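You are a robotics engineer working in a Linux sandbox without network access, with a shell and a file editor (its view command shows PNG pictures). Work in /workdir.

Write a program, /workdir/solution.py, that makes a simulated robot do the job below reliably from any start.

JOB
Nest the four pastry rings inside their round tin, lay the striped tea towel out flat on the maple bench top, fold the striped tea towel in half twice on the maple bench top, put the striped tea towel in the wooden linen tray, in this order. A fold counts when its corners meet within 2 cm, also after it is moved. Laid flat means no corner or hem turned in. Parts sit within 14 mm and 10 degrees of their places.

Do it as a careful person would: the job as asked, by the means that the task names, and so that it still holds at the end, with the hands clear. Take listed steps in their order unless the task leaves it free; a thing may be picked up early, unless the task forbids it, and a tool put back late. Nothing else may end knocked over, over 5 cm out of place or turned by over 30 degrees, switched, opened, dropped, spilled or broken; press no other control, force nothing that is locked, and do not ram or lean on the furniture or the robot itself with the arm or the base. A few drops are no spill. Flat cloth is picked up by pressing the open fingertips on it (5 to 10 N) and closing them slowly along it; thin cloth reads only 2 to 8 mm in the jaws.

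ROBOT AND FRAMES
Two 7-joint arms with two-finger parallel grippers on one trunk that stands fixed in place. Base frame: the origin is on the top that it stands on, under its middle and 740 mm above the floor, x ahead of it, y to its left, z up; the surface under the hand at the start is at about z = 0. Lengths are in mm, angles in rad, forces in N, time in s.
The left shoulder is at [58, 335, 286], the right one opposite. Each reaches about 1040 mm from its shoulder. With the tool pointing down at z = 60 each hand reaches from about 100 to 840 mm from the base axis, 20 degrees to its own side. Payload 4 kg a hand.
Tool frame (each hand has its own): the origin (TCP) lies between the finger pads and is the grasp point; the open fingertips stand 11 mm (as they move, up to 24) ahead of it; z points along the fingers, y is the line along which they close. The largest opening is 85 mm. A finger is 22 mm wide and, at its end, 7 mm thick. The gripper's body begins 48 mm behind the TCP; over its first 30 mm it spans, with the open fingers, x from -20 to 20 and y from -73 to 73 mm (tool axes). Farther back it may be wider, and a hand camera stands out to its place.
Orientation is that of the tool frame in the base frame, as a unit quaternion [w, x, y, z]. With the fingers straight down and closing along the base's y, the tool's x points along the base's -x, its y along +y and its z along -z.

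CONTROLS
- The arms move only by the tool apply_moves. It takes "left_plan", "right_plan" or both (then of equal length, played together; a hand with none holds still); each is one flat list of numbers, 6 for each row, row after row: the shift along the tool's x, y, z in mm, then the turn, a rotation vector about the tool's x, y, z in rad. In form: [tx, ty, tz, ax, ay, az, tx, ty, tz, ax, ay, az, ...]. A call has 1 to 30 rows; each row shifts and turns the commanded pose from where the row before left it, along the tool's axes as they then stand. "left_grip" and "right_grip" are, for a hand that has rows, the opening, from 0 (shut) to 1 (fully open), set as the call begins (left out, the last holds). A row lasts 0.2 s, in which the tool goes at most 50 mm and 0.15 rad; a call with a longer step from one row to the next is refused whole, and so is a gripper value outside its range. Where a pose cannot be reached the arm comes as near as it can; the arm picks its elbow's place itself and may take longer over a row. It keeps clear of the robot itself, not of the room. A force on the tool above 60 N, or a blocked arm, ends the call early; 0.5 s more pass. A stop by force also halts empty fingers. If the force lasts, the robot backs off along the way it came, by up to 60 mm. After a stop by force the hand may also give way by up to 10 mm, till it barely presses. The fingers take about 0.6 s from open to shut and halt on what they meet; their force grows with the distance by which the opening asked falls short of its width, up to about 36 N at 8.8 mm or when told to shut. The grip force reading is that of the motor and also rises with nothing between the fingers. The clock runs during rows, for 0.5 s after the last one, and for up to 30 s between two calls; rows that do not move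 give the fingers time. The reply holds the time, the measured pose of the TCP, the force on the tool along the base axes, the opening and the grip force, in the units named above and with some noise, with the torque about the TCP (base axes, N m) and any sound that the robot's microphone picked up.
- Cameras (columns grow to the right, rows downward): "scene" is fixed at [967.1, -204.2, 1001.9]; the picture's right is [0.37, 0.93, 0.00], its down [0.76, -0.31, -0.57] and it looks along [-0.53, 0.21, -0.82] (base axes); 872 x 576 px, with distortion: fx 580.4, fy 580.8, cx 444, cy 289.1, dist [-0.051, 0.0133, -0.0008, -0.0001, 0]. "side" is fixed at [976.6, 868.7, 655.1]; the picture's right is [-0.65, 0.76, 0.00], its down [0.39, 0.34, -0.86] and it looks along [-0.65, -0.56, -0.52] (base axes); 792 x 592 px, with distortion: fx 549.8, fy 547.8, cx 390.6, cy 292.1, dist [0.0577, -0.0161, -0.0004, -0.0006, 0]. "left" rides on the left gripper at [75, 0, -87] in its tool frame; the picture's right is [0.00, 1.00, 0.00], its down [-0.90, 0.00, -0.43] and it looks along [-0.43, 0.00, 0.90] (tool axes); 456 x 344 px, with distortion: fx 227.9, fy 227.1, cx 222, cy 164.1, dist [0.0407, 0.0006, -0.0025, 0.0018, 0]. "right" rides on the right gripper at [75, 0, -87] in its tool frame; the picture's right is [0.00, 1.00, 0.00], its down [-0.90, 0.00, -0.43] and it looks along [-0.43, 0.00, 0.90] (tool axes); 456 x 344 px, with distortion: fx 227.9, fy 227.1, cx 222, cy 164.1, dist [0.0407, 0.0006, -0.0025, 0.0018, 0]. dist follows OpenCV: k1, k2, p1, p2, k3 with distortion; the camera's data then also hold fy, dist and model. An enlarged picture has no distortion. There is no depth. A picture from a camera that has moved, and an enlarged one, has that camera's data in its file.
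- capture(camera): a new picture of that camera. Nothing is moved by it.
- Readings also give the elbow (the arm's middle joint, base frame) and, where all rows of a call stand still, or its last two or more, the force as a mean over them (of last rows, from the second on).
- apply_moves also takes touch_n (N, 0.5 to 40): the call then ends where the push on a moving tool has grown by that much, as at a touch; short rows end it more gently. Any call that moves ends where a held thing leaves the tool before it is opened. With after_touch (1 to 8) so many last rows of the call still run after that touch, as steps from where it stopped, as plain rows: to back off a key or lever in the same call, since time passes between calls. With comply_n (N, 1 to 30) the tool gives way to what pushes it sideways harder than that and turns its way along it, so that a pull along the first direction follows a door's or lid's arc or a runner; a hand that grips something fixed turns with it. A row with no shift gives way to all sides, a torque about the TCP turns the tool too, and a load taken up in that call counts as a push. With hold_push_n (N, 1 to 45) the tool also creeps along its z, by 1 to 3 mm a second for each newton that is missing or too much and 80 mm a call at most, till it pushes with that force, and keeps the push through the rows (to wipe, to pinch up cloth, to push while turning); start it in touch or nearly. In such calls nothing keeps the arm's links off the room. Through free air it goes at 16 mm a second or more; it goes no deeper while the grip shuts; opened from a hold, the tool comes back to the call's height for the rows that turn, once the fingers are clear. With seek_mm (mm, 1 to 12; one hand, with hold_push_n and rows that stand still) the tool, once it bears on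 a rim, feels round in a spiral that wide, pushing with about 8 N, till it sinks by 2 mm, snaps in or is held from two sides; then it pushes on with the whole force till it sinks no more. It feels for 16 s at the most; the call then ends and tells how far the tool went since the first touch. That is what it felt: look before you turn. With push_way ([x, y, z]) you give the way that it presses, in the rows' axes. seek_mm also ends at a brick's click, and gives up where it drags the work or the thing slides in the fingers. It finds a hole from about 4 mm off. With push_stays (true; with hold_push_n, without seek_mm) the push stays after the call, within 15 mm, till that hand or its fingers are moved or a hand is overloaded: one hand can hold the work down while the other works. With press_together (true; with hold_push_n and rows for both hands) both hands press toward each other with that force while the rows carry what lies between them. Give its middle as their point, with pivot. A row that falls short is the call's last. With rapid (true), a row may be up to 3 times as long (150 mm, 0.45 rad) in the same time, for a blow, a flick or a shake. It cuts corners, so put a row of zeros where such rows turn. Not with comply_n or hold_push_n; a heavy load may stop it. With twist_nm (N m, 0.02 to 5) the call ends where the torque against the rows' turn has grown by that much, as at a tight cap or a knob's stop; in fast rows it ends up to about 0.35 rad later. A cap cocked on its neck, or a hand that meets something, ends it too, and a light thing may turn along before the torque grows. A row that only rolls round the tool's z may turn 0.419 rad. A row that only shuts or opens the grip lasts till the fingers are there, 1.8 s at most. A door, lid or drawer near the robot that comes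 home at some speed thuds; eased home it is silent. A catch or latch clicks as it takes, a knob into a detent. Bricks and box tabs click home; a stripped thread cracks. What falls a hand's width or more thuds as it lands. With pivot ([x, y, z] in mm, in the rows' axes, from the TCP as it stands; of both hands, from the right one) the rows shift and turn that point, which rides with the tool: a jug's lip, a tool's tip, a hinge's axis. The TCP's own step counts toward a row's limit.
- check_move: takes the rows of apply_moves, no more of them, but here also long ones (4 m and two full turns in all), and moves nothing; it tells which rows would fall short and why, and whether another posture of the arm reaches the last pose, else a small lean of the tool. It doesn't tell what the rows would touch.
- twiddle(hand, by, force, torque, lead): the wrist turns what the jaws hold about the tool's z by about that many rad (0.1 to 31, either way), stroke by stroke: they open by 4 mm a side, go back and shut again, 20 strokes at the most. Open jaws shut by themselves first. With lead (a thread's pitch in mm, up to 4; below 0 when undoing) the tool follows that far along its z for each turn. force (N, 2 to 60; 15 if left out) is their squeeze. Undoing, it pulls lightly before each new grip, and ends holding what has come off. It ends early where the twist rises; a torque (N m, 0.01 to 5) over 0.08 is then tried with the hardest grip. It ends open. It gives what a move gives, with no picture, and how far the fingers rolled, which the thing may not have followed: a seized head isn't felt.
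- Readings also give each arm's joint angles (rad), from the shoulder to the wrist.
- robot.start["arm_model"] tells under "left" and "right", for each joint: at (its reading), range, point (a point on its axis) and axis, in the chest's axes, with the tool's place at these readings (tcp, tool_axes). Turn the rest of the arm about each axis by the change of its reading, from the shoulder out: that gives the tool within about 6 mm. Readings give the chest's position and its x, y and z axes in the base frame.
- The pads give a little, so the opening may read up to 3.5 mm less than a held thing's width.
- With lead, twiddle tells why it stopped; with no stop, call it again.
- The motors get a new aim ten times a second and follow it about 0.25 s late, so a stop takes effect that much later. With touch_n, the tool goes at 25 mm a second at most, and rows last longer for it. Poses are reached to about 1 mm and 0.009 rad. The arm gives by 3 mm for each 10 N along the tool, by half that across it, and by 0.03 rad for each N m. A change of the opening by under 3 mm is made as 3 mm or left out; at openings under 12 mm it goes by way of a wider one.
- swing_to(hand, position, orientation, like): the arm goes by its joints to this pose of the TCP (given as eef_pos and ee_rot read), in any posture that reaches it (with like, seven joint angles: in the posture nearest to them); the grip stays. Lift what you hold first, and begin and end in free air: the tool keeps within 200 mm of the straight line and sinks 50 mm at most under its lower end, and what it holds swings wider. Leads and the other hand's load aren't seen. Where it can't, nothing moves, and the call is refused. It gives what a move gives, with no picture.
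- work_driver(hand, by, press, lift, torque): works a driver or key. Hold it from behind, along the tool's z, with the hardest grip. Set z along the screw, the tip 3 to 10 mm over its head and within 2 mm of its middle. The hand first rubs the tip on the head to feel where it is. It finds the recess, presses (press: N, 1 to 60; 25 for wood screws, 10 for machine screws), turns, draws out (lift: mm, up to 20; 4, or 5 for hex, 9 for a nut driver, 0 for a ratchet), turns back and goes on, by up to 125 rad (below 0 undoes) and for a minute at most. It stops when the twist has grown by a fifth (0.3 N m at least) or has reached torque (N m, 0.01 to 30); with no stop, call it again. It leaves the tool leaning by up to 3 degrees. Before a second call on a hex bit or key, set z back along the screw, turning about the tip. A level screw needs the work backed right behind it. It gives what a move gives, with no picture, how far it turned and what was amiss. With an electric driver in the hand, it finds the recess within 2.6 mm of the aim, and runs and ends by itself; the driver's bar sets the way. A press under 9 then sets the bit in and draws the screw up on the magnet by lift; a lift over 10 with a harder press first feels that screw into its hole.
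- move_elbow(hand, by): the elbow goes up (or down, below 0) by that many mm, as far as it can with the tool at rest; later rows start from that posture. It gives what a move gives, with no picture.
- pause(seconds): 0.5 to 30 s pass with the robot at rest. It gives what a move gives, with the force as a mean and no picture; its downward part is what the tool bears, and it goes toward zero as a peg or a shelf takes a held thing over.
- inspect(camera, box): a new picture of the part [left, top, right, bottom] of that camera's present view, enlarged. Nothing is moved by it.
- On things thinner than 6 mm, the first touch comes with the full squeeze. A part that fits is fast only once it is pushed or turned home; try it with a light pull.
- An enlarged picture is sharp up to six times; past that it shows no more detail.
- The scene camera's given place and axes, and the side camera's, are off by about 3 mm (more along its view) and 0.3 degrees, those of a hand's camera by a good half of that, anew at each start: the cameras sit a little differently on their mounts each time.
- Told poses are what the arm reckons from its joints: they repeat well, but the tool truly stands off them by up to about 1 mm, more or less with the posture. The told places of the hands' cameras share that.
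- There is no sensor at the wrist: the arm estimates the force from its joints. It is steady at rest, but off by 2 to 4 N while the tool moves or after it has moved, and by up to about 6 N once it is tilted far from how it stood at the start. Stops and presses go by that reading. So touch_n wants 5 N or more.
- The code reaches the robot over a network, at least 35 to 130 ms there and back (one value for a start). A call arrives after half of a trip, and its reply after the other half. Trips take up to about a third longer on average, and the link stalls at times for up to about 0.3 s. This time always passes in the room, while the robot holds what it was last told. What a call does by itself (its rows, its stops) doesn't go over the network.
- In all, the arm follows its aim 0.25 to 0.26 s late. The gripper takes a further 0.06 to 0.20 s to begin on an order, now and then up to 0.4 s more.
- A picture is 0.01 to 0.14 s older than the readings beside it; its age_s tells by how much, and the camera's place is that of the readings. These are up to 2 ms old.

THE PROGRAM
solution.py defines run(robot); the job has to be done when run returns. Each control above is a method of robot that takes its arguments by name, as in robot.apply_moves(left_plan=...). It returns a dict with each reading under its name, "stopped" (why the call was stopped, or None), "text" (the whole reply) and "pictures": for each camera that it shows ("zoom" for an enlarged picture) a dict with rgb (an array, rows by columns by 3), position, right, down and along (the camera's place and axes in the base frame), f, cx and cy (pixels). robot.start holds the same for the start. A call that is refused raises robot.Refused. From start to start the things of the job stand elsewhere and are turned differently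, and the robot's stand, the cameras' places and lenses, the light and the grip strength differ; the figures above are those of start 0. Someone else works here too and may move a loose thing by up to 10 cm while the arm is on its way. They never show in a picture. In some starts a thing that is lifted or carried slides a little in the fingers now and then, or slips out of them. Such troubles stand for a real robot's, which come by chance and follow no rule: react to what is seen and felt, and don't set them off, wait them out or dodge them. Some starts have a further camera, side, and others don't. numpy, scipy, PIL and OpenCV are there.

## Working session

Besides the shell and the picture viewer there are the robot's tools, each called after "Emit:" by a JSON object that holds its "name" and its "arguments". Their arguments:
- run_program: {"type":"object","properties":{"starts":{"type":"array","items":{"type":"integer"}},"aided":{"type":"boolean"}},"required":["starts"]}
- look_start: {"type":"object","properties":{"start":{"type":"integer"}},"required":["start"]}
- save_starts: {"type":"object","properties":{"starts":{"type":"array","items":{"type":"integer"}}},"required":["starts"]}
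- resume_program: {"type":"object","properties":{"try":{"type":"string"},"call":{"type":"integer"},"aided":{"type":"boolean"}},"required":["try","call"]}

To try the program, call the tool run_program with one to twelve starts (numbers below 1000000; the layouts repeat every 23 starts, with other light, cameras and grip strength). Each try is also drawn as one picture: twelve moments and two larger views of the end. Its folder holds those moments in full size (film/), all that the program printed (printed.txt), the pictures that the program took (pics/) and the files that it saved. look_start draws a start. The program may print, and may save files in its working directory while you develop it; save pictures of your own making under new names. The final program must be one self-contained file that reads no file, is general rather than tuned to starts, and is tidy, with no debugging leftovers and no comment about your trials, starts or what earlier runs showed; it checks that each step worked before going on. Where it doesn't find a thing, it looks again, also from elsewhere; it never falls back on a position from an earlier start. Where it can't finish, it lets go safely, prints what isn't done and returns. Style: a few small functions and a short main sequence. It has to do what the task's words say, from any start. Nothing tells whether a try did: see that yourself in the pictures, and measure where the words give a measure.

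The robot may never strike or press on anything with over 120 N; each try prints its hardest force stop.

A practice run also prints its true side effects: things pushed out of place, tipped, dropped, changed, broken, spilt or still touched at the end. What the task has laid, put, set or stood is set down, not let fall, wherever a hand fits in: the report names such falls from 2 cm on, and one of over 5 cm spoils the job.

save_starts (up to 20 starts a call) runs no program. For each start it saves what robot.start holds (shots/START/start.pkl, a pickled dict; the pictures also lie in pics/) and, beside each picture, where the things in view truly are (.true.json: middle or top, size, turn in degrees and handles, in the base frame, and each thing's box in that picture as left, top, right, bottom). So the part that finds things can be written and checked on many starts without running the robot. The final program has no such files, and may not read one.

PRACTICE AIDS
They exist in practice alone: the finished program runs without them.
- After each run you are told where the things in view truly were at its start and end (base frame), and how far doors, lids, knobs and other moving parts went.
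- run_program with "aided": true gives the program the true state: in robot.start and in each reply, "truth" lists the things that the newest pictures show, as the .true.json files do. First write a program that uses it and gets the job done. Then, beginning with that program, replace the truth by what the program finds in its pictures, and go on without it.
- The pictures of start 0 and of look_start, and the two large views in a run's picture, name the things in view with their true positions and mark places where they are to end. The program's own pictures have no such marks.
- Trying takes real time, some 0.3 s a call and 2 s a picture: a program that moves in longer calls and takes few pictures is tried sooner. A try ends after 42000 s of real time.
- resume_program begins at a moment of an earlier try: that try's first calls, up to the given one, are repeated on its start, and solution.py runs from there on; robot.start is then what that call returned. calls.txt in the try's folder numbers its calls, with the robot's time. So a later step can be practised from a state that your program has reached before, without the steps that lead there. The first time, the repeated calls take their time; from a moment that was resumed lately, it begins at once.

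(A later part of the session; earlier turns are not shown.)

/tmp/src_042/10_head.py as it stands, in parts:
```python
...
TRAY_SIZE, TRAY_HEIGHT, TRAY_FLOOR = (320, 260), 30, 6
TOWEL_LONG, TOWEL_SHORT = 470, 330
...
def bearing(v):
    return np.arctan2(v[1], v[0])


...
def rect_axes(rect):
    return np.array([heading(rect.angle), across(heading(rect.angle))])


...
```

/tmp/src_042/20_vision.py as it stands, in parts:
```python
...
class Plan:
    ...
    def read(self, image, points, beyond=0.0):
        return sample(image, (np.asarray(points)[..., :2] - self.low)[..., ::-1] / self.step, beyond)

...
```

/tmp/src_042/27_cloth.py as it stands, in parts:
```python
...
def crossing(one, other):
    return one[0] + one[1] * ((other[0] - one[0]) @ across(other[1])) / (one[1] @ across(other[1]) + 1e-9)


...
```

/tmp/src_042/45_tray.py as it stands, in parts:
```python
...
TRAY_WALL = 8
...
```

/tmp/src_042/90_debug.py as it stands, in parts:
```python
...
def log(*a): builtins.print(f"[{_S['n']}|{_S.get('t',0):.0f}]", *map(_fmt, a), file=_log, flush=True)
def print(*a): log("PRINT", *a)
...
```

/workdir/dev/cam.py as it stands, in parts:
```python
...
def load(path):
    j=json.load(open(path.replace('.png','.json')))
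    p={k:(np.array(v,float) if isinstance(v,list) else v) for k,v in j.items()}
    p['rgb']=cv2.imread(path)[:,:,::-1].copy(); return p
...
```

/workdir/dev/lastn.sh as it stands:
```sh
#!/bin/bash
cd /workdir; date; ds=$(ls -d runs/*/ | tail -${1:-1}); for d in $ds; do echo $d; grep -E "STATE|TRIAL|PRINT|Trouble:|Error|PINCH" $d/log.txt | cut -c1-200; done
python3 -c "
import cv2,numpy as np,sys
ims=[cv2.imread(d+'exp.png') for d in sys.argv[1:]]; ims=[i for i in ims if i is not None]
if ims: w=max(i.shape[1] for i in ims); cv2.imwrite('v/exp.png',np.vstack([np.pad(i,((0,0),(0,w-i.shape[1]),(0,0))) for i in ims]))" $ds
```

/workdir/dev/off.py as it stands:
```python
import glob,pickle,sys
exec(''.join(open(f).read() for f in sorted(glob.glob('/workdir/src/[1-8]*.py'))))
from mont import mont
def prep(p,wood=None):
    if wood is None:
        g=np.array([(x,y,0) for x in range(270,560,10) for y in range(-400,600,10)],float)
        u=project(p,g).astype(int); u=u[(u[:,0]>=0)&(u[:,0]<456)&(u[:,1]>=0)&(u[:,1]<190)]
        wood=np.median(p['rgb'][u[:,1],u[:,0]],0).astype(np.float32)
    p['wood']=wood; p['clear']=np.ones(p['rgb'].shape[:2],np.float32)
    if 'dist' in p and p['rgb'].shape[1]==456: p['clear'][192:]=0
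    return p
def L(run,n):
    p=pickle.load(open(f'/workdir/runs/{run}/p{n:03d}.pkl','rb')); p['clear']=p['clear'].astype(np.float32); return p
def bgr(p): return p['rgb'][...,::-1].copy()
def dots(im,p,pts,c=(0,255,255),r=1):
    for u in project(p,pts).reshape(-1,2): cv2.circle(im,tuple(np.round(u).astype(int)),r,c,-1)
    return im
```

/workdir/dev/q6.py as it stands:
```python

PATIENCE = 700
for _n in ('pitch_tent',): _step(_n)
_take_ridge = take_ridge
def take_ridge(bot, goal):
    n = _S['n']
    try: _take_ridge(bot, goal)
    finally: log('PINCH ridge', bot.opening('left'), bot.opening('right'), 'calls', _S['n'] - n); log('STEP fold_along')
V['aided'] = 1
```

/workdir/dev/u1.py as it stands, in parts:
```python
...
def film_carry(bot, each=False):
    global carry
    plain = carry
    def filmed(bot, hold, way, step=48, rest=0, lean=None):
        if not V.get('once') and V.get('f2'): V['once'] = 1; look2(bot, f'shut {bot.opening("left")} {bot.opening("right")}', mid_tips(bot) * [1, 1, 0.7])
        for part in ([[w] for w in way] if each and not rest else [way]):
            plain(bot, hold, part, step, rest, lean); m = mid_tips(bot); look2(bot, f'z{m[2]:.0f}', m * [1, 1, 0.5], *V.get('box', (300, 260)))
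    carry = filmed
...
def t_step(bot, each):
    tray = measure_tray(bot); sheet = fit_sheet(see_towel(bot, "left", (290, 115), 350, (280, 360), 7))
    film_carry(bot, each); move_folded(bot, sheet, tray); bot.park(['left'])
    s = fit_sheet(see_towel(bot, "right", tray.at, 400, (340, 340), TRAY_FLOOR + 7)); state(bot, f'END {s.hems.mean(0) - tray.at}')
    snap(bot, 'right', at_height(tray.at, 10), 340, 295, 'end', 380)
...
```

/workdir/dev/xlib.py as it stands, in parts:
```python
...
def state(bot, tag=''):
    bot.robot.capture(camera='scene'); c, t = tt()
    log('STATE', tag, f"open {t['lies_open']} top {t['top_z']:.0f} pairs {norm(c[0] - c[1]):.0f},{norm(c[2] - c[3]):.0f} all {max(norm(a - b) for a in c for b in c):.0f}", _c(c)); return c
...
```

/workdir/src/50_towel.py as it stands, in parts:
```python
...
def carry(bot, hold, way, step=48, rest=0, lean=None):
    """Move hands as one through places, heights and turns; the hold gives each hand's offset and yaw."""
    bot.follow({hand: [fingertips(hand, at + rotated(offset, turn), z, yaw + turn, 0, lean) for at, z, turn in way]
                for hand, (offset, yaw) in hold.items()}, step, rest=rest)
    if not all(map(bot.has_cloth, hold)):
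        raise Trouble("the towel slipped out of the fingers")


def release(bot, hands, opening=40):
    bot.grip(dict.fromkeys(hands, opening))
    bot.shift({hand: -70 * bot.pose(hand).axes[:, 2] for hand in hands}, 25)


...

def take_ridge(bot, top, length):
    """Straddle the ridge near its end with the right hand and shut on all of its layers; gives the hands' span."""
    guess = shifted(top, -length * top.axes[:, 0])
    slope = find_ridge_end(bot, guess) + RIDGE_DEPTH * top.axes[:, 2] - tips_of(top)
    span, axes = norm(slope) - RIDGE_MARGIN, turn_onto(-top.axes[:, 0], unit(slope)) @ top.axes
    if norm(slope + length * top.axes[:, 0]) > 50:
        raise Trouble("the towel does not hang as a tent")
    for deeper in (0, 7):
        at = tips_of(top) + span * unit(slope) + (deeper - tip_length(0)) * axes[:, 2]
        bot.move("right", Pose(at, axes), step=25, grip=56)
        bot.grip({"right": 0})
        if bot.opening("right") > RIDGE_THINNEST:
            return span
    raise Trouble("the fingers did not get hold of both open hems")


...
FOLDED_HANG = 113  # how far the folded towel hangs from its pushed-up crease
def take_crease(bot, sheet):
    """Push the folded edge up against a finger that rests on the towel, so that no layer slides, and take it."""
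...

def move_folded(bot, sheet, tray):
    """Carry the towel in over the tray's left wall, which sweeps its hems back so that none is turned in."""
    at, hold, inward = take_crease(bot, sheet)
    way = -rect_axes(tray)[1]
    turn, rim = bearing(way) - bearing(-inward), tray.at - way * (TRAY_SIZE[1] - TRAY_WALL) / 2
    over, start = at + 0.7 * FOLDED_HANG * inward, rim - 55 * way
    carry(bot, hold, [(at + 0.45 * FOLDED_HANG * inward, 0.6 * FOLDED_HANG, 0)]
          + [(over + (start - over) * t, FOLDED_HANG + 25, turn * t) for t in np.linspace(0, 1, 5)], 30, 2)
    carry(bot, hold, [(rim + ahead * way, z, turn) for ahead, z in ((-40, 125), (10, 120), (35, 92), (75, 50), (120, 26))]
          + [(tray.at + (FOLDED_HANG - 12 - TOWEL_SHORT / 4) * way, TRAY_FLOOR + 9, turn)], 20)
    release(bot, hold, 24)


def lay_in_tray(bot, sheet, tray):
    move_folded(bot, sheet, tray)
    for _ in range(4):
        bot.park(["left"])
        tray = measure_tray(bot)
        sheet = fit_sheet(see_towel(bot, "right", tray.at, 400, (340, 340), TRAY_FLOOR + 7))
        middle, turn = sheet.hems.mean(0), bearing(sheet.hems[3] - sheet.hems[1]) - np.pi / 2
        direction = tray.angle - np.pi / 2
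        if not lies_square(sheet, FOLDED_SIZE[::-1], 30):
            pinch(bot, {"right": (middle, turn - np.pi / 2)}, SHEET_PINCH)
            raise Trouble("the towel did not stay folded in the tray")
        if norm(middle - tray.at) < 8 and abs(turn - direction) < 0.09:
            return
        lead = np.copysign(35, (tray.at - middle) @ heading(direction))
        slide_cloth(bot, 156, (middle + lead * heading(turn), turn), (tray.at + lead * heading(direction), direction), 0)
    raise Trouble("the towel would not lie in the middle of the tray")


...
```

```bash
cd /workdir; cp -r src /tmp/src_047; python3 - <<'E'
s=open('src/50_towel.py').read()
a=s.index('def move_folded'); b=s.index('def lay_in_tray')
s=s[:a]+'''def move_folded(bot, sheet, tray):
    """Draw the towel by its crease over the bench and the tray's left wall, so that its layers never hang loose."""
    at, hold, inward = take_crease(bot, sheet)
    way = -rect_axes(tray)[1]
    turn, rim = bearing(way) - bearing(-inward), tray.at - way * (TRAY_SIZE[1] - TRAY_WALL) / 2
    bend, start = crossing((at, inward), (rim, way)), rim - 55 * way
    carry(bot, hold, [((1 - t) ** 2 * at + 2 * t * (1 - t) * bend + t ** 2 * start, 20, turn * t)
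                      for t in np.linspace(0.2, 1, 5)], 20)
    carry(bot, hold, [(rim + ahead * way, z, turn) for ahead, z in ((-25, 46), (25, 46), (60, 34), (110, 24))]
          + [(tray.at + (FOLDED_HANG - 18 - TOWEL_SHORT / 4) * way, TRAY_FLOOR + 9, turn)], 20)
    release(bot, hold, 24)


'''+s[b:]
open('src/50_towel.py','w').write(s)
s=open('dev/u1.py').read()
s=s.replace("for part in ([[w] for w in way] if each and not rest else [way]):","for part in ([way[:2], way[2:3], way[3:]] if each and not rest and len(way) == 5 else [way]):")
s=s.replace("    film_carry(bot, each); move_folded","    state(bot, 'before'); film_carry(bot, each); move_folded")
open('dev/u1.py','w').write(s)
s=open('dev/q6.py').read()
s=s.replace("def take_ridge(bot, goal):","def take_ridge(bot, top, length):").replace("try: _take_ridge(bot, goal)","try: return _take_ridge(bot, top, length)")
open('dev/q6.py','w').write(s)
E
./mk.sh dev/xlib.py dev/hooks.py dev/w.py dev/u1.py; ls runs | tail -3; grep -n "STEP move_folded" runs/043_start1{00,01,02,04,08,11}/log.txt
```

```text
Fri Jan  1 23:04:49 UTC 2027
045_start106
046_start100
047_start106
runs/043_start100/log.txt:318:[257|363] STEP move_folded
runs/043_start101/log.txt:365:[297|432] STEP move_folded
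runs/043_start102/log.txt:442:[364|518] STEP move_folded
runs/043_start104/log.txt:309:[249|356] STEP move_folded
runs/043_start108/log.txt:388:[313|427] STEP move_folded
runs/043_start111/log.txt:332:[265|368] STEP move_folded
```

Emit:
{"name": "resume_program", "arguments": {"try": "043_start100", "call": 257, "aided": true}}

```text
start 100: the program ran to its end; ended at 413 s after 47 calls; force stops 0; side effects: linen tray was pushed out of place; picture: runs/048_start100/film.png
truly, at the start (base frame, mm): shallow round tin middle [485.0, 473.0, 17.0], turned 69.0 degrees; red pastry ring middle [501.0, 308.0, 24.0], turned -30.0 degrees; yellow pastry ring middle [375.0, 402.0, 24.0], turned 131.0 degrees; green pastry ring middle [385.0, 486.0, 24.0], turned -119.0 degrees; blue pastry ring middle [388.0, 255.0, 14.0], turned -47.0 degrees; striped tea towel middle [367.0, -15.0, 21.0], its own corners [[367.0, 25.0, 1.0], [285.0, -114.0, 1.0], [394.0, -82.0, 23.0], [488.0, 112.0, 2.0]], 20% lying open; maple bench top top [182.0, 30.0, 0.0], turned 90.0 degrees; wooden linen tray top [335.0, -351.0, 6.0], turned 80.0 degrees; long drying board middle [402.0, 400.0, 5.0], turned 90.0 degrees
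truly, at the end (base frame, mm): shallow round tin middle [485.0, 473.0, 17.0], turned 69.0 degrees; red pastry ring middle [485.0, 473.0, 27.0], turned -9.0 degrees; yellow pastry ring middle [484.0, 473.0, 27.0], turned 107.0 degrees; green pastry ring middle [486.0, 474.0, 27.0], turned -126.0 degrees; blue pastry ring middle [485.0, 473.0, 27.0], turned -15.0 degrees; striped tea towel middle [394.0, -195.0, 11.0], its own corners [[300.0, -94.0, 9.0], [298.0, -94.0, 7.0], [293.0, -99.0, 16.0], [304.0, -94.0, 10.0]], 25% lying open; maple bench top top [182.0, 30.0, 0.0], turned 90.0 degrees; wooden linen tray top [395.0, -206.0, 6.0], turned 80.0 degrees; wooden linen tray middle [395.0, -206.0, 15.0], turned 80.0 degrees; long drying board middle [402.0, 400.0, 5.0], turned 90.0 degrees
truly, parts that move: cream bakery box right side turns from 90 (shut) to 0 (open) degrees: 0 at the start, 0 to 0 on the way, 0 at the end; cream bakery box right back ear turns from 90 (shut) to 0 (open) degrees: 0 at the start, 0 to 0 on the way, 0 at the end; cream bakery box right front ear turns from 90 (shut) to 0 (open) degrees: -0 at the start, -0 to -0 on the way, -0 at the end
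```

```bash
cd /workdir; dev/lastn.sh 1
```

```text
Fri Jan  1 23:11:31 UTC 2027
runs/048_start100/
[5|367] STATE before open 0.27 top 25 pairs 13,16 all 17 [[190,7,3],[202,4,1],[193,-1,9],[188,13,3]]
[17|390] PINCH l4.9/26 r10.6/22 
[19|392] STATE z21 open 0.18 top 67 pairs 10,16 all 16 [[243,65,3],[248,56,1],[241,54,9],[245,69,4]]
[22|394] STATE z20 open 0.18 top 66 pairs 11,17 all 17 [[271,85,3],[274,75,1],[266,75,9],[274,89,4]]
[25|396] STATE z20 open 0.18 top 67 pairs 9,16 all 16 [[332,91,3],[328,83,1],[322,86,9],[336,92,4]]
[28|398] STATE z46 open 0.16 top 93 pairs 8,15 all 15 [[315,3,4],[313,-4,1],[307,0,11],[320,3,4]]
[31|399] STATE z34 open 0.16 top 80 pairs 17,16 all 28 [[309,-32,14],[305,-44,3],[301,-31,27],[312,-33,15]]
[34|401] STATE z16 open 0.18 top 61 pairs 2,15 all 15 [[300,-95,9],[299,-95,7],[291,-101,15],[304,-95,10]]
[43|413] STATE END [-1.3177577   9.28573824] open 0.25 top 39 pairs 3,13 all 13 [[300,-94,9],[298,-94,7],[293,-99,16],[304,-94,10]]
```

View /workdir/v/exp.png

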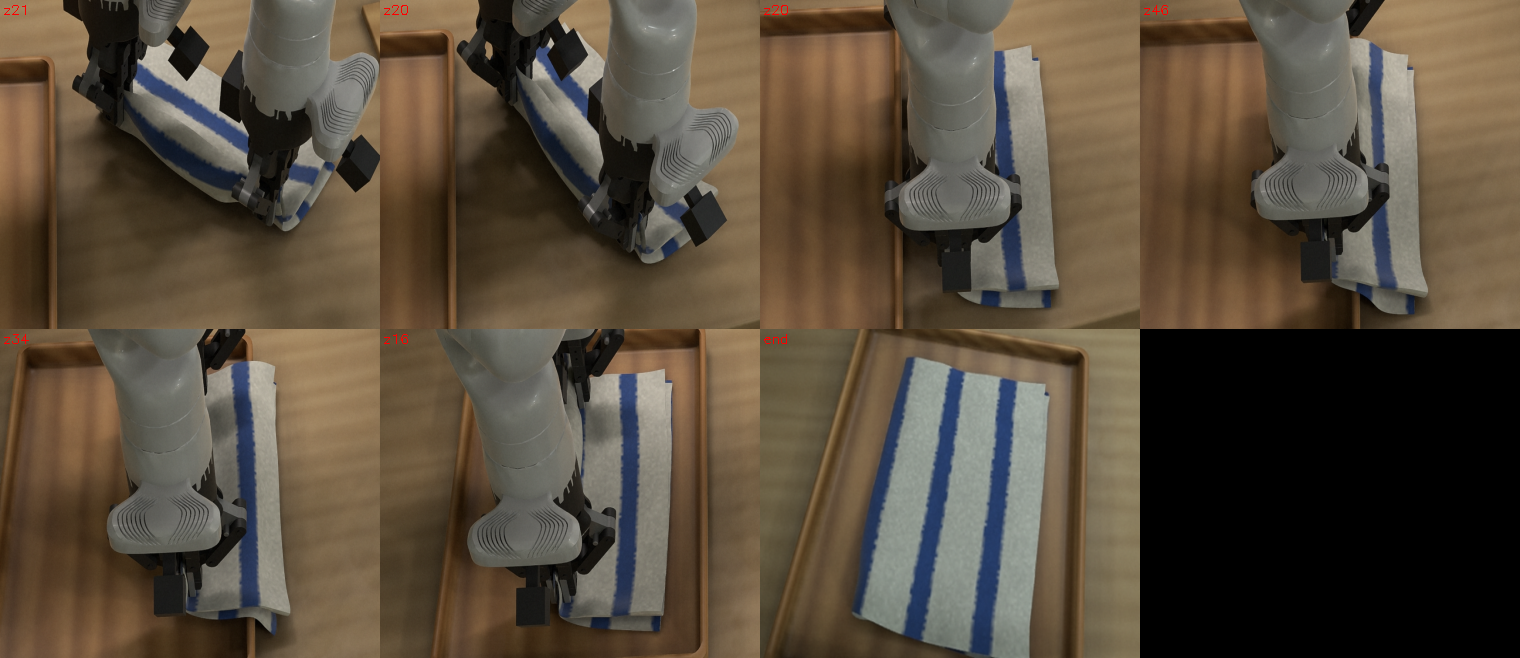

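```bash
cd /workdir; sed -i 's/FOLDED_HANG - 18 - TOWEL_SHORT/FOLDED_HANG - 9 - TOWEL_SHORT/' src/50_towel.py; python3 - <<'E'
import re,glob
for d in sorted(glob.glob('runs/043_start*')):
    out=[];stage=''
    for l in open(d+'/log.txt'):
        m=re.search(r'STEP (\w+)',l)
        if m and m.group(1) not in('stretch','slide_cloth','slide_tray','nest_rings','lay_in_tray'): out.append({'spread_towel':'S','trailL':'tL','trailR':'tR','take_long_hem':'H','lay_inward':'I','lay_outward':'O','draw_into_place':'D','fold_across':'F1','pitch_tent':'F2','move_folded':'T','fold_along':''}.get(m.group(1),m.group(1)[:6]))
        if 'PINCH' in l: out.append('('+re.sub(r'/\d+','',l.split('PINCH')[1]).strip().split('calls')[0].strip()+')')
        m=re.search(r'\] span (\d+)',l)
        if m: out.append(m.group(1))
        if 'PRINT' in l: out.append('!'+l.split('towel:')[-1].strip()[:25].replace('the ','')+'!')
    print(d[-3:],' '.join(out)[:900])
E
```

```text
100 set_cl S (l2.3) tL (r4.2) 444 H (r1.9) I 371 D F1 (l2.3 r2.3)  F2 (l3.0) (ridge 3.00 3.40)  T (l6.1 r11.0)
101 set_cl S (l2.4) tL (r3.5) 434 H (r1.9) I 360 D O (l0.0 r2.4) (l2.4) 392 D F1 (l2.4 r2.4)  F2 (l3.2) (ridge 3.20 3.50)  T (l6.1 r8.0)
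102 set_cl S (l2.4) tL (r4.1) 368 H (l2.0) I 420 (l6.4 jam) tL (r4.1) 483 H (r2.8) I 379 D O (l2.0 r1.3) (r2.0) 387 D smooth F1 (l2.4 r2.4)  F2 (l4.3) (ridge 4.30 4.30)  T (l6.4 r10.8)
103 set_cl S (l2.3) tL (r3.0) 427 H (r1.9) I 381 D F1 (l2.3 r2.3) !corners of first ! S (l3.4) tL (r4.6) 301 tR (l3.4) 300 tL (r3.4) 320 tR (l2.3) 323 set_cl !towel stays tangled! S (l4.2) tL (r6.5) 315 tR (l1.9) 481 H (l2.3) I 387 D set_cl ![451|750] PRINT Not done,!
104 set_cl S (l2.3) tL (r4.0 jam) 431 H (r2.0) I 362 D F1 (l2.3 r2.3)  F2 (l3.2) (ridge 3.20 3.20)  T (l5.9 r9.2)
105 set_cl S (l2.5) tL (r3.2) 453 H (r2.1) I 366 D O (l0.0 r2.5) (l2.5) 402 D smooth O (l2.1 r2.9) 404 D smooth (l2.1) tL (r2.9) 481 H (l2.5) I 391 O (l2.5 r2.5) 398 D smooth O (l2.5 r2.5) 402 D smooth (l2.1) tL (r4.4) 466 H (l2.5) I 342 D set_cl ![497|799] PRINT Not done,!
106 set_cl S (l2.4) tL (r3.9 jam) 390 H (r2.1) I 363 D F1 (l2.4 r2.4)  F2 (l2.4) (ridge 2.40 0.00)  !fingers did not get h! S tL (r0.0) (r0.0) set_cl !fingers did not get h! S (l7.5 jamjam) tL set_cl !towel hangs in a bund! S (l6.0 jamjam) tL (r2.4) 246 tR (l2.1) 481 H (l2.4) I 359 D set_cl ![422|715] PRINT Not done,!
107 set_cl S (l2.3) tL (r3.3) 442 H (r1.7) (r2.0) I 356 D O (l2.0 r2.3) 407 D F1 (l2.3 r2.3)  F2 (l2.6) (ridge 2.60 4.00)  !corners of second! S (l4.3) tL (r0.7) (r2.6) 152 tR (l2.3) 192 tL (r4.3 jam) 396 H (l2.6) I 351 O (l2.0 r2.3) 402 D set_cl ![456|712] PRINT Not done,!
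108 ![21|22] PRINT Trying agai! set_cl S (l2.4) tL (r3.3) 459 H (r1.5) (r2.0) I 355 D O (l2.4 r2.4) 403 D F1 (l2.4 r2.4)  F2 (l3.3) (ridge 3.30 3.30)  T (l6.8 r6.4)
109 ![17|22] PRINT Trying agai! set_cl S (l2.4) tL (r3.1) 441 H (r2.4) I 360 D O !left hand did not get! S tL set_cl !stopped in row 4 (left ha! S smooth O (l8.9 r2.4 jamjam) 358 D smooth (l1.9) tL (r6.7) 443 H (r2.4) I 257 (l2.4) tL (r3.6) 452 H (r1.9) I 376 D (l2.4 jamjam) tL (r1.7) (r4.8 jamjam) 378 H (r2.4) I 259 (l2.4) set_cl ![504|809] PRINT Not done,!
110 set_cl S (l2.4) tL (r3.9) 438 H (r1.2) (r2.4) I 358 D O (l2.4 r2.4) 380 D smooth D (l2.4) tL (r2.7) 424 H (l2.4) I 402 O (l2.4 r2.7) 396 D smooth F1 (l2.4 r2.4)  F2 (l3.6) (ridge 3.60 3.30)  !corners of second! S (l3.3) tL (r4.5) 191 tR (l2.4) 195 tL (r3.6) 362 H (r2.4) I 424 O (l1.5 r3.3) (l2.1) 410 set_cl ![563|937] PRINT Not done,!
111 ![21|22] PRINT Trying agai! set_cl S (l2.4) tL (r2.4) 475 H (r2.0) I 365 D F1 (l2.4 r2.4)  F2 (l4.0) (ridge 4.00 4.00)  T (l6.8 r12.0 jam)
```

```bash
cd /workdir; grep -E "SEEN|STEP|measure_wooden|PRINT" runs/043_start109/log.txt | sed -n 1,26p | cut -c1-235; sed -n '/^def nest_rings/,$p' src/40_rings.py
```

```text
[6|9] STEP nest_rings
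[17|22] PRINT Trying again: the fingers did not get hold
[130|165] STEP set_cloth_down
[134|172] < measure_wooden Rect([390.0, 404.0] -2.0 [270, 190]) TRUE [[388.00,405.00,5.00],0]
[136|174] < measure_wooden Rect([330.0, -410.0] -6.0 [320, 260]) TRUE [[328.00,-408.00,15.00],0]
[136|174] STEP spread_towel
[138|178] SEEN open 0.2 top 63 area 0.20 miss [0,9,10,38] len [205,133,147,234] pairs 151,199 all 290 T [[363,50,1],[254,-54,1],[362,-36,34],[492,111,1]] S [[450,129],[257,63],[259,-68],[396,-95]]
[149|192] STEP trailL
[153|202] SEEN open 0.22 top 314 area 0.09 miss [0,0,2,45] len [103,90,80,135] pairs 190,352 all 385 T [[436,168,47],[472,-13,1],[396,25,1],[392,248,273]] S [[458,100],[359,129],[353,47],[392,-18]]
[163|214] STEP stretch
[165|221] STEP take_long_hem
[168|226] SEEN open 0.44 top 78 area 0.18 miss [2,2,12,9] len [58,261,111,286] pairs 276,390 all 443 T [[411,43,1],[526,-206,36],[301,-82,1],[523,237,36]] S [[543,65],[541,65],[466,-180],[531,-221]]
[174|233] SEEN open 0.46 top 78 area 0.35 miss [2,1,2,2] len [66,313,262,379] pairs 274,389 all 437 T [[408,50,1],[525,-198,1],[304,-81,1],[523,238,37]] S [[535,164],[472,183],[308,-82],[533,-215]]
[184|246] STEP lay_inward
[184|246] STEP stretch
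[200|271] SEEN open 0.92 top 42 area 0.92 miss [0,12,3,1] len [306,415,311,481] pairs 464,422 all 558 T [[593,254,20],[579,-209,1],[263,-196,7],[298,225,1]] S [[576,269],[275,226],[266,-189],[576,-212]]
[200|271] STEP draw_into_place
[200|271] STEP slide_cloth
[209|284] SEEN open 0.98 top 45 area 1.01 miss [3,12,1,2] len [336,435,335,478] pairs 453,439 all 560 T [[559,256,45],[563,-195,1],[229,-195,5],[263,243,3]] S [[566,282],[233,241],[229,-194],[564,-195]]
[209|284] STEP lay_outward
[210|288] PRINT Beginning again with the towel: the left hand did not get to its goal
[210|288] STEP spread_towel
[212|292] STEP trailL
[213|293] STEP set_cloth_down
[214|297] PRINT Beginning again with the towel: stopped in row 4 (left hand): the held thing left the tool; the commanded pose is now the measured one
[214|297] STEP spread_towel
def nest_rings(bot):
    count = 0
    for _ in range(16):
        try:
            count = next_ring_step(bot, count)
        except Trouble as trouble:
            print("Trying again:", trouble)
            let_go_of_ring(bot)
        if count is None:
            return
    raise Trouble("the rings would not all go into the tin")
```

```bash
cd /workdir; python3 - <<'E'
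import re,glob,ast,numpy as np
# flat views preceding F1, and fold results with side lengths
for d in sorted(glob.glob('runs/04[3]_start*')):
    stage='';last=''
    for l in open(d+'/log.txt'):
        m=re.search(r'STEP (\w+)',l)
        if m:
            if m.group(1)=='fold_across': print(d[-3:],'flat',last)
            if m.group(1) not in('slide_tray','stretch'): stage=m.group(1)
        if 'SEEN open' in l:
            last=re.search(r'top.*? all \d+',l).group(0)
            c=np.array(ast.literal_eval(re.search(r' T (\S+)',l).group(1))); last+=' z'+str(c[:,2].tolist())
            if stage in('fold_across','fold_along','move_folded','slide_cloth') and int(re.search(r'all (\d+)',l).group(1))<400: print('    ',stage[:6],last)
E
```

```text
100 flat top 10 area 1.01 miss [2,6,0,1] len [333,475,329,465] pairs 467,470 all 579 z[10, 5, 6, 6]
     fold_a top 14 area 0.51 miss [0,1,1,3] len [336,238,331,235] pairs 8,11 all 337 z[1, 6, 6, 1]
     fold_a top 25 area 0.26 miss [5,4,5,1] len [166,237,173,233] pairs 13,16 all 17 z[3, 1, 9, 3]
     move_f top 36 area 0.25 miss [7,12,4,1] len [244,163,239,146] pairs 27,18 all 35 z[11, 7, 17, 13]
     slide_ top 28 area 0.26 miss [7,12,2,1] len [245,166,236,166] pairs 27,18 all 35 z[10, 7, 16, 12]
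101 flat top 11 area 1.02 miss [2,2,5,9] len [334,475,332,465] pairs 454,472 all 574 z[4, 4, 1, 5]
     fold_a top 14 area 0.52 miss [1,2,4,8] len [337,239,332,235] pairs 5,6 all 334 z[1, 6, 3, 1]
     fold_a top 26 area 0.26 miss [6,2,9,1] len [166,237,173,230] pairs 7,10 all 13 z[3, 1, 4, 3]
     move_f top 39 area 0.25 miss [5,10,1,3] len [239,165,234,149] pairs 5,20 all 20 z[8, 7, 11, 9]
     slide_ top 25 area 0.26 miss [4,10,1,3] len [239,166,233,165] pairs 5,21 all 21 z[8, 7, 10, 9]
102 flat top 11 area 1.02 miss [1,4,4,0] len [333,470,332,471] pairs 471,466 all 575 z[11, 11, 1, 1]
     fold_a top 14 area 0.51 miss [0,0,2,1] len [333,236,332,236] pairs 7,8 all 337 z[6, 1, 8, 9]
     fold_a top 17 area 0.26 miss [1,2,2,0] len [168,236,170,235] pairs 12,6 all 18 z[1, 11, 10, 11]
     move_f top 26 area 0.25 miss [8,2,0,1] len [242,160,228,156] pairs 13,10 all 17 z[7, 17, 17, 17]
     slide_ top 27 area 0.26 miss [7,1,0,1] len [238,165,227,161] pairs 13,10 all 17 z[7, 17, 18, 18]
103 flat top 11 area 1.00 miss [1,3,6,4] len [328,458,331,468] pairs 466,439 all 567 z[10, 3, 1, 10]
     fold_a top 15 area 0.53 miss [1,3,18,3] len [333,253,343,236] pairs 18,46 all 355 z[1, 2, 1, 1]
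104 flat top 8 area 1.02 miss [1,1,3,3] len [335,473,334,471] pairs 470,472 all 580 z[6, 2, 5, 8]
     fold_a top 14 area 0.52 miss [1,2,2,4] len [335,236,337,235] pairs 5,12 all 336 z[1, 4, 8, 1]
     fold_a top 24 area 0.27 miss [2,2,8,1] len [169,239,176,233] pairs 11,15 all 15 z[3, 1, 13, 4]
     move_f top 26 area 0.26 miss [9,6,1,1] len [242,174,226,163] pairs 19,23 all 25 z[7, 7, 18, 7]
     slide_ top 26 area 0.26 miss [10,4,1,2] len [242,174,229,164] pairs 17,22 all 22 z[8, 7, 18, 8]
106 flat top 12 area 1.02 miss [0,5,4,1] len [332,472,326,468] pairs 470,473 all 577 z[6, 1, 3, 10]
     fold_a top 17 area 0.51 miss [3,1,3,0] len [333,237,332,233] pairs 4,13 all 336 z[1, 3, 3, 1]
107 flat top 12 area 1.02 miss [8,5,4,6] len [335,475,335,473] pairs 462,467 all 575 z[1, 5, 5, 12]
     fold_a top 14 area 0.51 miss [2,0,3,6] len [333,236,335,237] pairs 7,15 all 335 z[1, 7, 4, 1]
     fold_a top 24 area 0.27 miss [3,8,24,2] len [168,253,175,232] pairs 17,30 all 35 z[2, 1, 7, 4]
108 flat top 9 area 1.03 miss [5,6,3,7] len [336,474,332,473] pairs 463,470 all 575 z[2, 1, 1, 8]
     fold_a top 13 area 0.52 miss [1,0,2,3] len [337,236,331,239] pairs 6,9 all 336 z[1, 2, 2, 1]
     fold_a top 18 area 0.27 miss [4,2,6,1] len [169,238,173,236] pairs 8,13 all 14 z[1, 1, 10, 1]
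     move_f top 25 area 0.26 miss [6,5,1,1] len [235,169,222,165] pairs 2,20 all 20 z[8, 7, 16, 9]
     slide_ top 25 area 0.26 miss [6,5,1,0] len [236,170,226,165] pairs 2,20 all 20 z[8, 7, 16, 9]
110 flat top 13 area 1.03 miss [7,6,3,9] len [336,472,333,479] pairs 464,461 all 574 z[3, 5, 4, 13]
     fold_a top 14 area 0.52 miss [2,2,5,10] len [338,237,338,237] pairs 10,17 all 332 z[5, 6, 1, 14]
     fold_a top 20 area 0.28 miss [6,1,18,2] len [168,235,202,236] pairs 8,54 all 54 z[6, 7, 4, 1]
111 flat top 13 area 1.01 miss [1,5,3,4] len [333,474,333,466] pairs 465,472 all 579 z[13, 1, 1, 7]
     fold_a top 13 area 0.52 miss [0,0,2,4] len [333,237,336,237] pairs 1,11 all 336 z[1, 2, 3, 1]
     fold_a top 21 area 0.26 miss [1,2,9,1] len [168,242,175,234] pairs 13,16 all 18 z[3, 1, 6, 3]
     move_f top 33 area 0.24 miss [3,18,2,6] len [246,170,230,142] pairs 18,19 all 49 z[10, 7, 10, 7]
     slide_ top 27 area 0.25 miss [3,20,1,5] len [243,171,223,157] pairs 18,20 all 49 z[10, 7, 10, 7]
```

```bash
cd /workdir; cat src/40_rings.py
```

```text
# ---------------------------------------------------------------- the rings

RingScene = namedtuple("RingScene", "tin rings towel board")

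RING_ZONE = Rect(np.array([400.0, 410.0]), 0, (400, 600))
RING_VIEWS = [((420, 480), -np.pi), ((400, 280), -np.pi), ((380, 420), -np.pi / 2)]
RING_GRIP_DEPTH = 12
LEVEL = 0.14  # a round thing that seems to lean less than this stands level


def ring_pictures(bot):
    """Pictures of the rings' side of the bench, each from somewhere else."""
    outline = at_height(rect_outline(RING_ZONE), 20)
    bot.park(["left"])
    yield bot.look("scene", outline)
    for middle, yaw in RING_VIEWS:
        bot.move("left", view_pose(at_height(middle, 20), 450, yaw))
        yield bot.look("left", outline)


def survey_rings(bot, wanted):
    """Rough places of the tin and the rings, from further views while one that is wanted is missing."""
    tin, board, rings, towel = None, None, {}, np.zeros((0, 2))
    for picture in ring_pictures(bot):
        plan = Plan([picture], *rect_corners(RING_ZONE)[[2, 0]], 20, 1.5)
        tin = find_tin(plan) if tin is None else tin
        board = board or find_board([picture])
        cloth = towel_mask(plan, tin)
        towel = np.concatenate([towel, plan.points[::3, ::3][cloth[::3, ::3]]])
        seen = {colour: find_ring(plan, colour, cloth) for colour in RINGS}
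        rings = {**{colour: at for colour, at in seen.items() if at is not None}, **rings}
        if tin is not None and board and wanted in rings:
            return RingScene(tin, rings, towel, board)
    raise Trouble(f"the tin, the board or the {wanted} ring is nowhere to be seen")


def aligned(scene, tin):
    """The survey, shifted so that its tin lies where a close look has found it."""
    shift = tin.at[:2] - scene.tin
    if norm(shift) > 35:
        raise Trouble("the tin is not where it was")
    return RingScene(scene.tin + shift, {colour: at + shift for colour, at in scene.rings.items()},
                     scene.towel + shift, scene.board._replace(at=scene.board.at + shift))


def obstacles(scene, without):
    """Points on all that a hand must keep clear of."""
    points = [at_height(scene.towel, z) for z in (5, 20)]
    things = {"tin": (scene.tin, TIN_DIAMETER, (24,)), **{c: (at, RINGS[c], (24, 38)) for c, at in scene.rings.items()}}
    for name, (at, diameter, heights) in things.items():
        if name != without:
            points += [circle(at_height(at, z), UP, diameter / 2, 36) for z in heights]
    return np.concatenate(points)


def top_grasp(top, axis, diameter, yaw, depth=RING_GRIP_DEPTH):
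    """The pose that takes a round thing across its upper end."""
    return Pose(top + axis * (tip_length(diameter) - depth), turn_onto(UP, axis) @ downward(yaw))


def best_yaw(top, axis, diameter, avoid):
    """The yaw that leaves the open fingers most room."""
    middle, opening = easy_yaw("left", top), min(diameter + 18, MAX_OPENING)
    return max(middle + np.linspace(-np.pi / 2, np.pi / 2, 25), key=lambda yaw: min(
        clearance(top_grasp(top, axis, diameter, yaw), opening, avoid), 25) - abs(yaw - middle))


def two_views(bot, at, yaw, opening, finder):
    """Close pictures of a thing, from straight above and from where the hand stands over it, and its rough place."""
    axes, pictures = downward(yaw), []
    for back, z, radius in ((55, TRAVEL_HEIGHT + 40, 75), (0, TRAVEL_HEIGHT, 55)):
        bot.move("left", Pose(at_height(at, z) - back * axes[:, 0], axes), grip=opening, rest=1)
        pictures.append(bot.look("left", ball(at_height(at, 22), radius)))
        at = finder(Plan(pictures, at - 70, at + 70, 22, 1.0))
        if at is None:
            raise Trouble("a thing is not where it was")
    return pictures, at


def measure_tin(bot, scene):
    """The tin, and how many rings, from the smallest on, stand in it."""
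    pictures, at = two_views(bot, scene.tin, easy_yaw("left", scene.tin), MAX_OPENING, find_tin)
    heights = (BOARD_HEIGHT + TIN_HEIGHT, TIN_HEIGHT)
    if outside_by(scene.board, scene.tin) > TIN_DIAMETER / 4:
        heights = heights[::-1]
    for tin in filter(None, (fit_level_tin(pictures[0], at_height(at, z)) for z in heights)):
        nested = len(list(takewhile(lambda colour: ring_in_tin(pictures, tin, colour), RINGS)))
        if nested:
            return tin, nested
    tin = fit_tin(pictures, Round(at_height(at, 22), UP))
    if tin is None:
        raise Trouble("the tin's rim is not clearly seen")
    if tilt(tin.axis) < LEVEL:
        tin = Round(at_height(tin.at, min(heights, key=lambda z: abs(z - tin.at[2]))), UP)
    return tin, 0


def measure_ring(bot, scene, colour):
    """A ring, and the scene with the towel as it is seen from straight above that ring."""
    at = scene.rings[colour]
    yaw = best_yaw(at_height(at, 34), UP, RINGS[colour], obstacles(scene, colour))
    pictures, at = two_views(bot, at, yaw, RINGS[colour] + 18, lambda plan: find_ring(plan, colour, towel_mask(plan)))
    ring = fit_ring(pictures, colour, ring_guesses(at))
    if ring is None:
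        raise Trouble(f"the {colour} ring is not clearly seen")
    if tilt(ring.axis) < LEVEL:
        ring = Round(ring_top(ring) - UP * RING_HEIGHT / 2, UP)
    plan = Plan(pictures[:1], at - 80, at + 80, 22, 3.0)
    cloth = towel_mask(plan, scene.tin) & (norm(plan.points - ring.at[:2]) > RINGS[colour] / 2 + 2)
    return ring, scene._replace(towel=plan.points[cloth])


def take(bot, grasp, diameter, lift):
    """Close the left hand on a round thing and lift it; the last stretch in is felt."""
    inward = grasp.axes[:, 2]
    bot.move("left", Pose(at_height(grasp.at - 45 * inward, TRAVEL_HEIGHT), grasp.axes), shifted(grasp, -45 * inward),
             shifted(grasp, -20 * inward), grip=min(diameter + 18, MAX_OPENING))
    if bot.feel("left", grasp.at - bot.pose("left").at, 5) and norm(bot.pose("left").at - grasp.at) > 4:
        raise Trouble("the fingers met something on the way in")
    bot.grip({"left": diameter - 7})
    bot.move("left", shifted(bot.pose("left"), lift * UP), step=25)
    if not diameter - 5.5 < bot.opening("left") < diameter + 1.5:
        raise Trouble("the fingers did not get hold")


def set_down(bot, drop, diameter):
    """Lower what the left hand holds by about this much, until it stands, and draw the hand away."""
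    goal = bot.pose("left").at[2] - drop
    touched = drop > 5 and bot.feel("left", (3 - drop) * UP, 4)
    if touched and bot.pose("left").at[2] > goal + 7:
        bot.move("left", shifted(bot.pose("left"), 12 * UP))
        return False
    if not touched:
        bot.feel("left", (goal - 4 - bot.pose("left").at[2]) * UP, 1.2)
    bot.grip({"left": diameter + 10})
    pose = bot.pose("left")
    bot.move("left", shifted(pose, -25 * pose.axes[:, 2]), shifted(pose, -25 * pose.axes[:, 2] + 40 * UP), step=30)
    return True


def level_tin(bot, scene, tin):
    """Set a tin that hangs off the board's edge a little further onto the board."""
    avoid = obstacles(scene, "tin")
    yaw = best_yaw(tin.at, tin.axis, TIN_DIAMETER, np.concatenate([avoid, board_points(scene.board)]))
    grasp = top_grasp(tin.at, tin.axis, TIN_DIAMETER, yaw, 8)
    spots = np.concatenate([circle(at_height(tin.at, BOARD_HEIGHT + TIN_HEIGHT), UP, r, 24) for r in (24, 30, 36)])
    spot = max(spots, key=lambda spot: min(
        -outside_by(scene.board, spot), 4 * (norm(avoid[:, :2] - spot[:2]).min() - TIN_DIAMETER / 2),
        4 * clearance(top_grasp(spot, UP, TIN_DIAMETER, yaw, 8), MAX_OPENING, avoid)))
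    take(bot, grasp, TIN_DIAMETER, 16)
    bot.move("left", shifted(top_grasp(spot, UP, TIN_DIAMETER, yaw, 8), 10 * UP), step=20)
    if not set_down(bot, 10, TIN_DIAMETER):
        raise Trouble("the tin met something on its way down")


def board_points(board):
    grid = np.array(list(product(*(np.linspace(-side / 2, side / 2, side // 8) for side in board.size))))
    return at_height(board.at + grid @ rect_axes(board), BOARD_HEIGHT)


def slanted_grasp(middle, diameter, yaw, pitch):
    axes = downward(yaw, pitch)
    return Pose(middle - axes[:, 2] * (tip_length(diameter) - 3), axes)


def first_reachable(bot, poses, purpose):
    for pose in poses[:25]:
        rows = as_rows([bot.pose("left")] + between("left", bot.pose("left"), pose, 6))
        if "short" not in bot.robot.check_move(left_plan=rows)["text"]:
            return pose
    raise Trouble("there is no room to " + purpose)


def free_spots(scene, colour, near):
    """Where the middle of a ring would be on level spots with room around them, the nearest first."""
    radius, others = RINGS[colour] / 2, obstacles(scene, colour)[:, :2]
    spots = sorted((near[:2] + offset for offset in product(range(-160, 161, 20), repeat=2)),
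                   key=lambda spot: norm(spot - near[:2]))
    return [at_height(spot, RING_HEIGHT / 2 + BOARD_HEIGHT * (outside_by(scene.board, spot) < 0)) for spot in spots
            if abs(outside_by(scene.board, spot)) > radius + 15 and norm(others - spot).min() > radius + 25
            and 310 < spot[0] < 520 and spot[1] < scene.board.at[1] + 130]


def stand_up(bot, scene, colour, ring):
    """Take a ring that lies on its side across its middle, turn it a quarter turn and stand it on a free spot."""
    diameter, pitch, others = RINGS[colour], 0.6, obstacles(scene, colour)
    avoid = np.concatenate([others, board_points(scene.board)])
    grasps = [slanted_grasp(ring.at, diameter, bearing(side * ring.axis), -pitch) for side in (1, -1)]
    grasp = first_reachable(bot, sorted(grasps, key=lambda pose: -clearance(pose, diameter + 18, avoid)),
                            f"take the {colour} ring")
    places = [slanted_grasp(spot, diameter, easy_yaw("left", spot) + turn, np.pi / 2 - pitch)
              for spot in free_spots(scene, colour, ring.at)[:30:2] for turn in (0, -0.7, 0.7, -1.4, 1.4)]
    place = first_reachable(bot, [pose for pose in places if clearance(pose, diameter + 10, avoid) > 3
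                                  and clearance(pose, diameter + 10, others) > 15], f"stand the {colour} ring up")
    take(bot, grasp, diameter, 44)
    bot.move("left", shifted(place, 42 * UP), shifted(place, 10 * UP), step=30)
    if not set_down(bot, 10, diameter):
        raise Trouble(f"the {colour} ring met something on its way down")


def tin_from_above(bot, tin, colour):
    """With the left camera over the tin: the tin, and what this ring has to go around, as they are now."""
    picture, place = bot.look("left", ball(tin.at, 50)), list(RINGS).index(colour)
    tin = fit_level_tin(picture, tin.at)
    inner = ring_in_tin([picture], tin, list(RINGS)[place - 1]) if tin and place else tin
    if inner is None:
        raise Trouble("the tin is not where it was")
    return tin, inner


def lower_into_tin(bot, colour, in_hand, tin):
    """Lower the held ring around the smaller ones, draw them with it to the tin's middle and set it down."""
    axes, gap, overlap = downward(easy_yaw("left", tin.at)), 8, 10
    hover = tin.at + (TIN_FLOOR - TIN_HEIGHT + 1.5 * RING_HEIGHT + gap) * UP
    beside = hover - 66 * axes[:, 0]
    bot.move("left", Pose(beside - axes @ in_hand, axes), rest=1)
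    tin, inner = tin_from_above(bot, tin, colour)
    held = Round(bot.pose("left").at + axes @ in_hand, UP)
    slid = slid_down(bot.look("left", ball(held.at, RINGS[colour] / 2 + 22)), colour, held)
    above = Pose(at_height(inner.at, hover[2] + slid) - axes @ in_hand, axes)
    bot.move("left", Pose(beside + slid * UP - axes @ in_hand, axes), above, step=30, rest=1)
    bot.move("left", above)
    if not bot.feel("left", -(gap + overlap) * UP, 3):
        bot.move("left", shifted(above, at_height(tin.at - inner.at, -gap - overlap)), step=3)
        if set_down(bot, RING_HEIGHT - overlap, RINGS[colour]):
            return True
    bot.move("left", Pose(at_height(bot.pose("left").at, above.at[2]), axes), step=15)
    return False


def nest_ring(bot, scene, colour, ring, tin):
    """Carry a standing ring to the tin, low, and put it in; if it does not go in, take it to a free spot."""
    yaw = best_yaw(ring_top(ring), ring.axis, RINGS[colour], obstacles(scene, colour))
    grasp = top_grasp(ring_top(ring), ring.axis, RINGS[colour], yaw)
    in_hand, carry = (ring.at - grasp.at) @ grasp.axes, BOARD_HEIGHT + 1.5 * RING_HEIGHT + 10
    take(bot, grasp, RINGS[colour], carry - ring.at[2])
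    try:
        if not any(lower_into_tin(bot, colour, in_hand, tin) for _ in range(2)):
            raise Trouble(f"the {colour} ring does not go down into the tin")
    except Trouble:
        for spot in free_spots(scene, colour, ring.at)[:bot.holds("left")]:
            bot.move("left", Pose(at_height(spot, carry + in_hand[2]), downward(easy_yaw("left", spot))))
        raise


def next_ring_step(bot, count):
    """Level the tin, stand the next ring up or nest it, whichever is due; gives how many rings should be nested."""
    colour = list(RINGS)[min(count, len(RINGS) - 1)]
    scene = survey_rings(bot, colour)
    tin, nested = measure_tin(bot, scene)
    if nested == len(RINGS):
        return None
    if nested != count:
        return nested
    scene = aligned(scene, tin)
    if tilt(tin.axis) > LEVEL:
        level_tin(bot, scene, tin)
        return count
    ring, scene = measure_ring(bot, scene, colour)
    if tilt(ring.axis) > 0.8:
        stand_up(bot, scene, colour, ring)
        return count
    nest_ring(bot, scene, colour, ring, tin)
    return count + 1


def let_go_of_ring(bot):
    """Set down whatever the left hand holds, and raise it."""
    if bot.holds("left"):
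        with suppress(Trouble):
            bot.feel("left", -bot.pose("left").at[2] * UP, 3)
    bot.grip({"left": bot.opening("left") + 12})
    bot.shift({"left": max(TRAVEL_HEIGHT - bot.pose("left").at[2], 0) * UP})


def nest_rings(bot):
    count = 0
    for _ in range(16):
        try:
            count = next_ring_step(bot, count)
        except Trouble as trouble:
            print("Trying again:", trouble)
            let_go_of_ring(bot)
        if count is None:
            return
    raise Trouble("the rings would not all go into the tin")
```

```bash
cd /workdir; python3 dev/tm.py a 2 600 043_start109:200,209; sed -n '/^\[209|/,/^\[211|/p' runs/043_start109/log.txt | cut -c1-250 | tail -6; python3 - <<'E'
import pickle
p=pickle.load(open('/workdir/runs/043_start109/p209.pkl','rb'))
for o in p['truth']: print(o['name'],o.get('centre'))
E
```

```text
[209|284] SEEN open 0.98 top 45 area 1.01 miss [3,12,1,2] len [336,435,335,478] pairs 453,439 all 560 T [[559,256,45],[563,-195,1],[229,-195,5],[263,243,3]] S [[566,282],[233,241],[229,-194],[564,-195]]
[209|284] STEP lay_outward
[210|288]    mv l[541,251,49] F[-7,1,30] w58.1/18.2 j[0.3,0.7,0.2] r[536,-167,33] F[-1,2,-1] w56.4/0.1 j[0.7,0.8,0.6] 11
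[210|288] PRINT Beginning again with the towel: the left hand did not get to its goal
[210|288] STEP spread_towel
[211|289]    mv r[536,-167,119] F[-1,0,0] w56.4/0.0 j[0.7,0.7,0.7] 2
shallow round tin [544.0, 252.0, 7.0]
red pastry ring [544.0, 251.0, 17.0]
yellow pastry ring [545.0, 252.0, 17.0]
green pastry ring [543.0, 252.0, 17.0]
blue pastry ring [541.0, 251.0, 17.0]
striped tea towel [399.0, 41.0, 2.0]
maple bench top None
wooden linen tray None
wooden linen tray [328.0, -408.0, 15.0]
```

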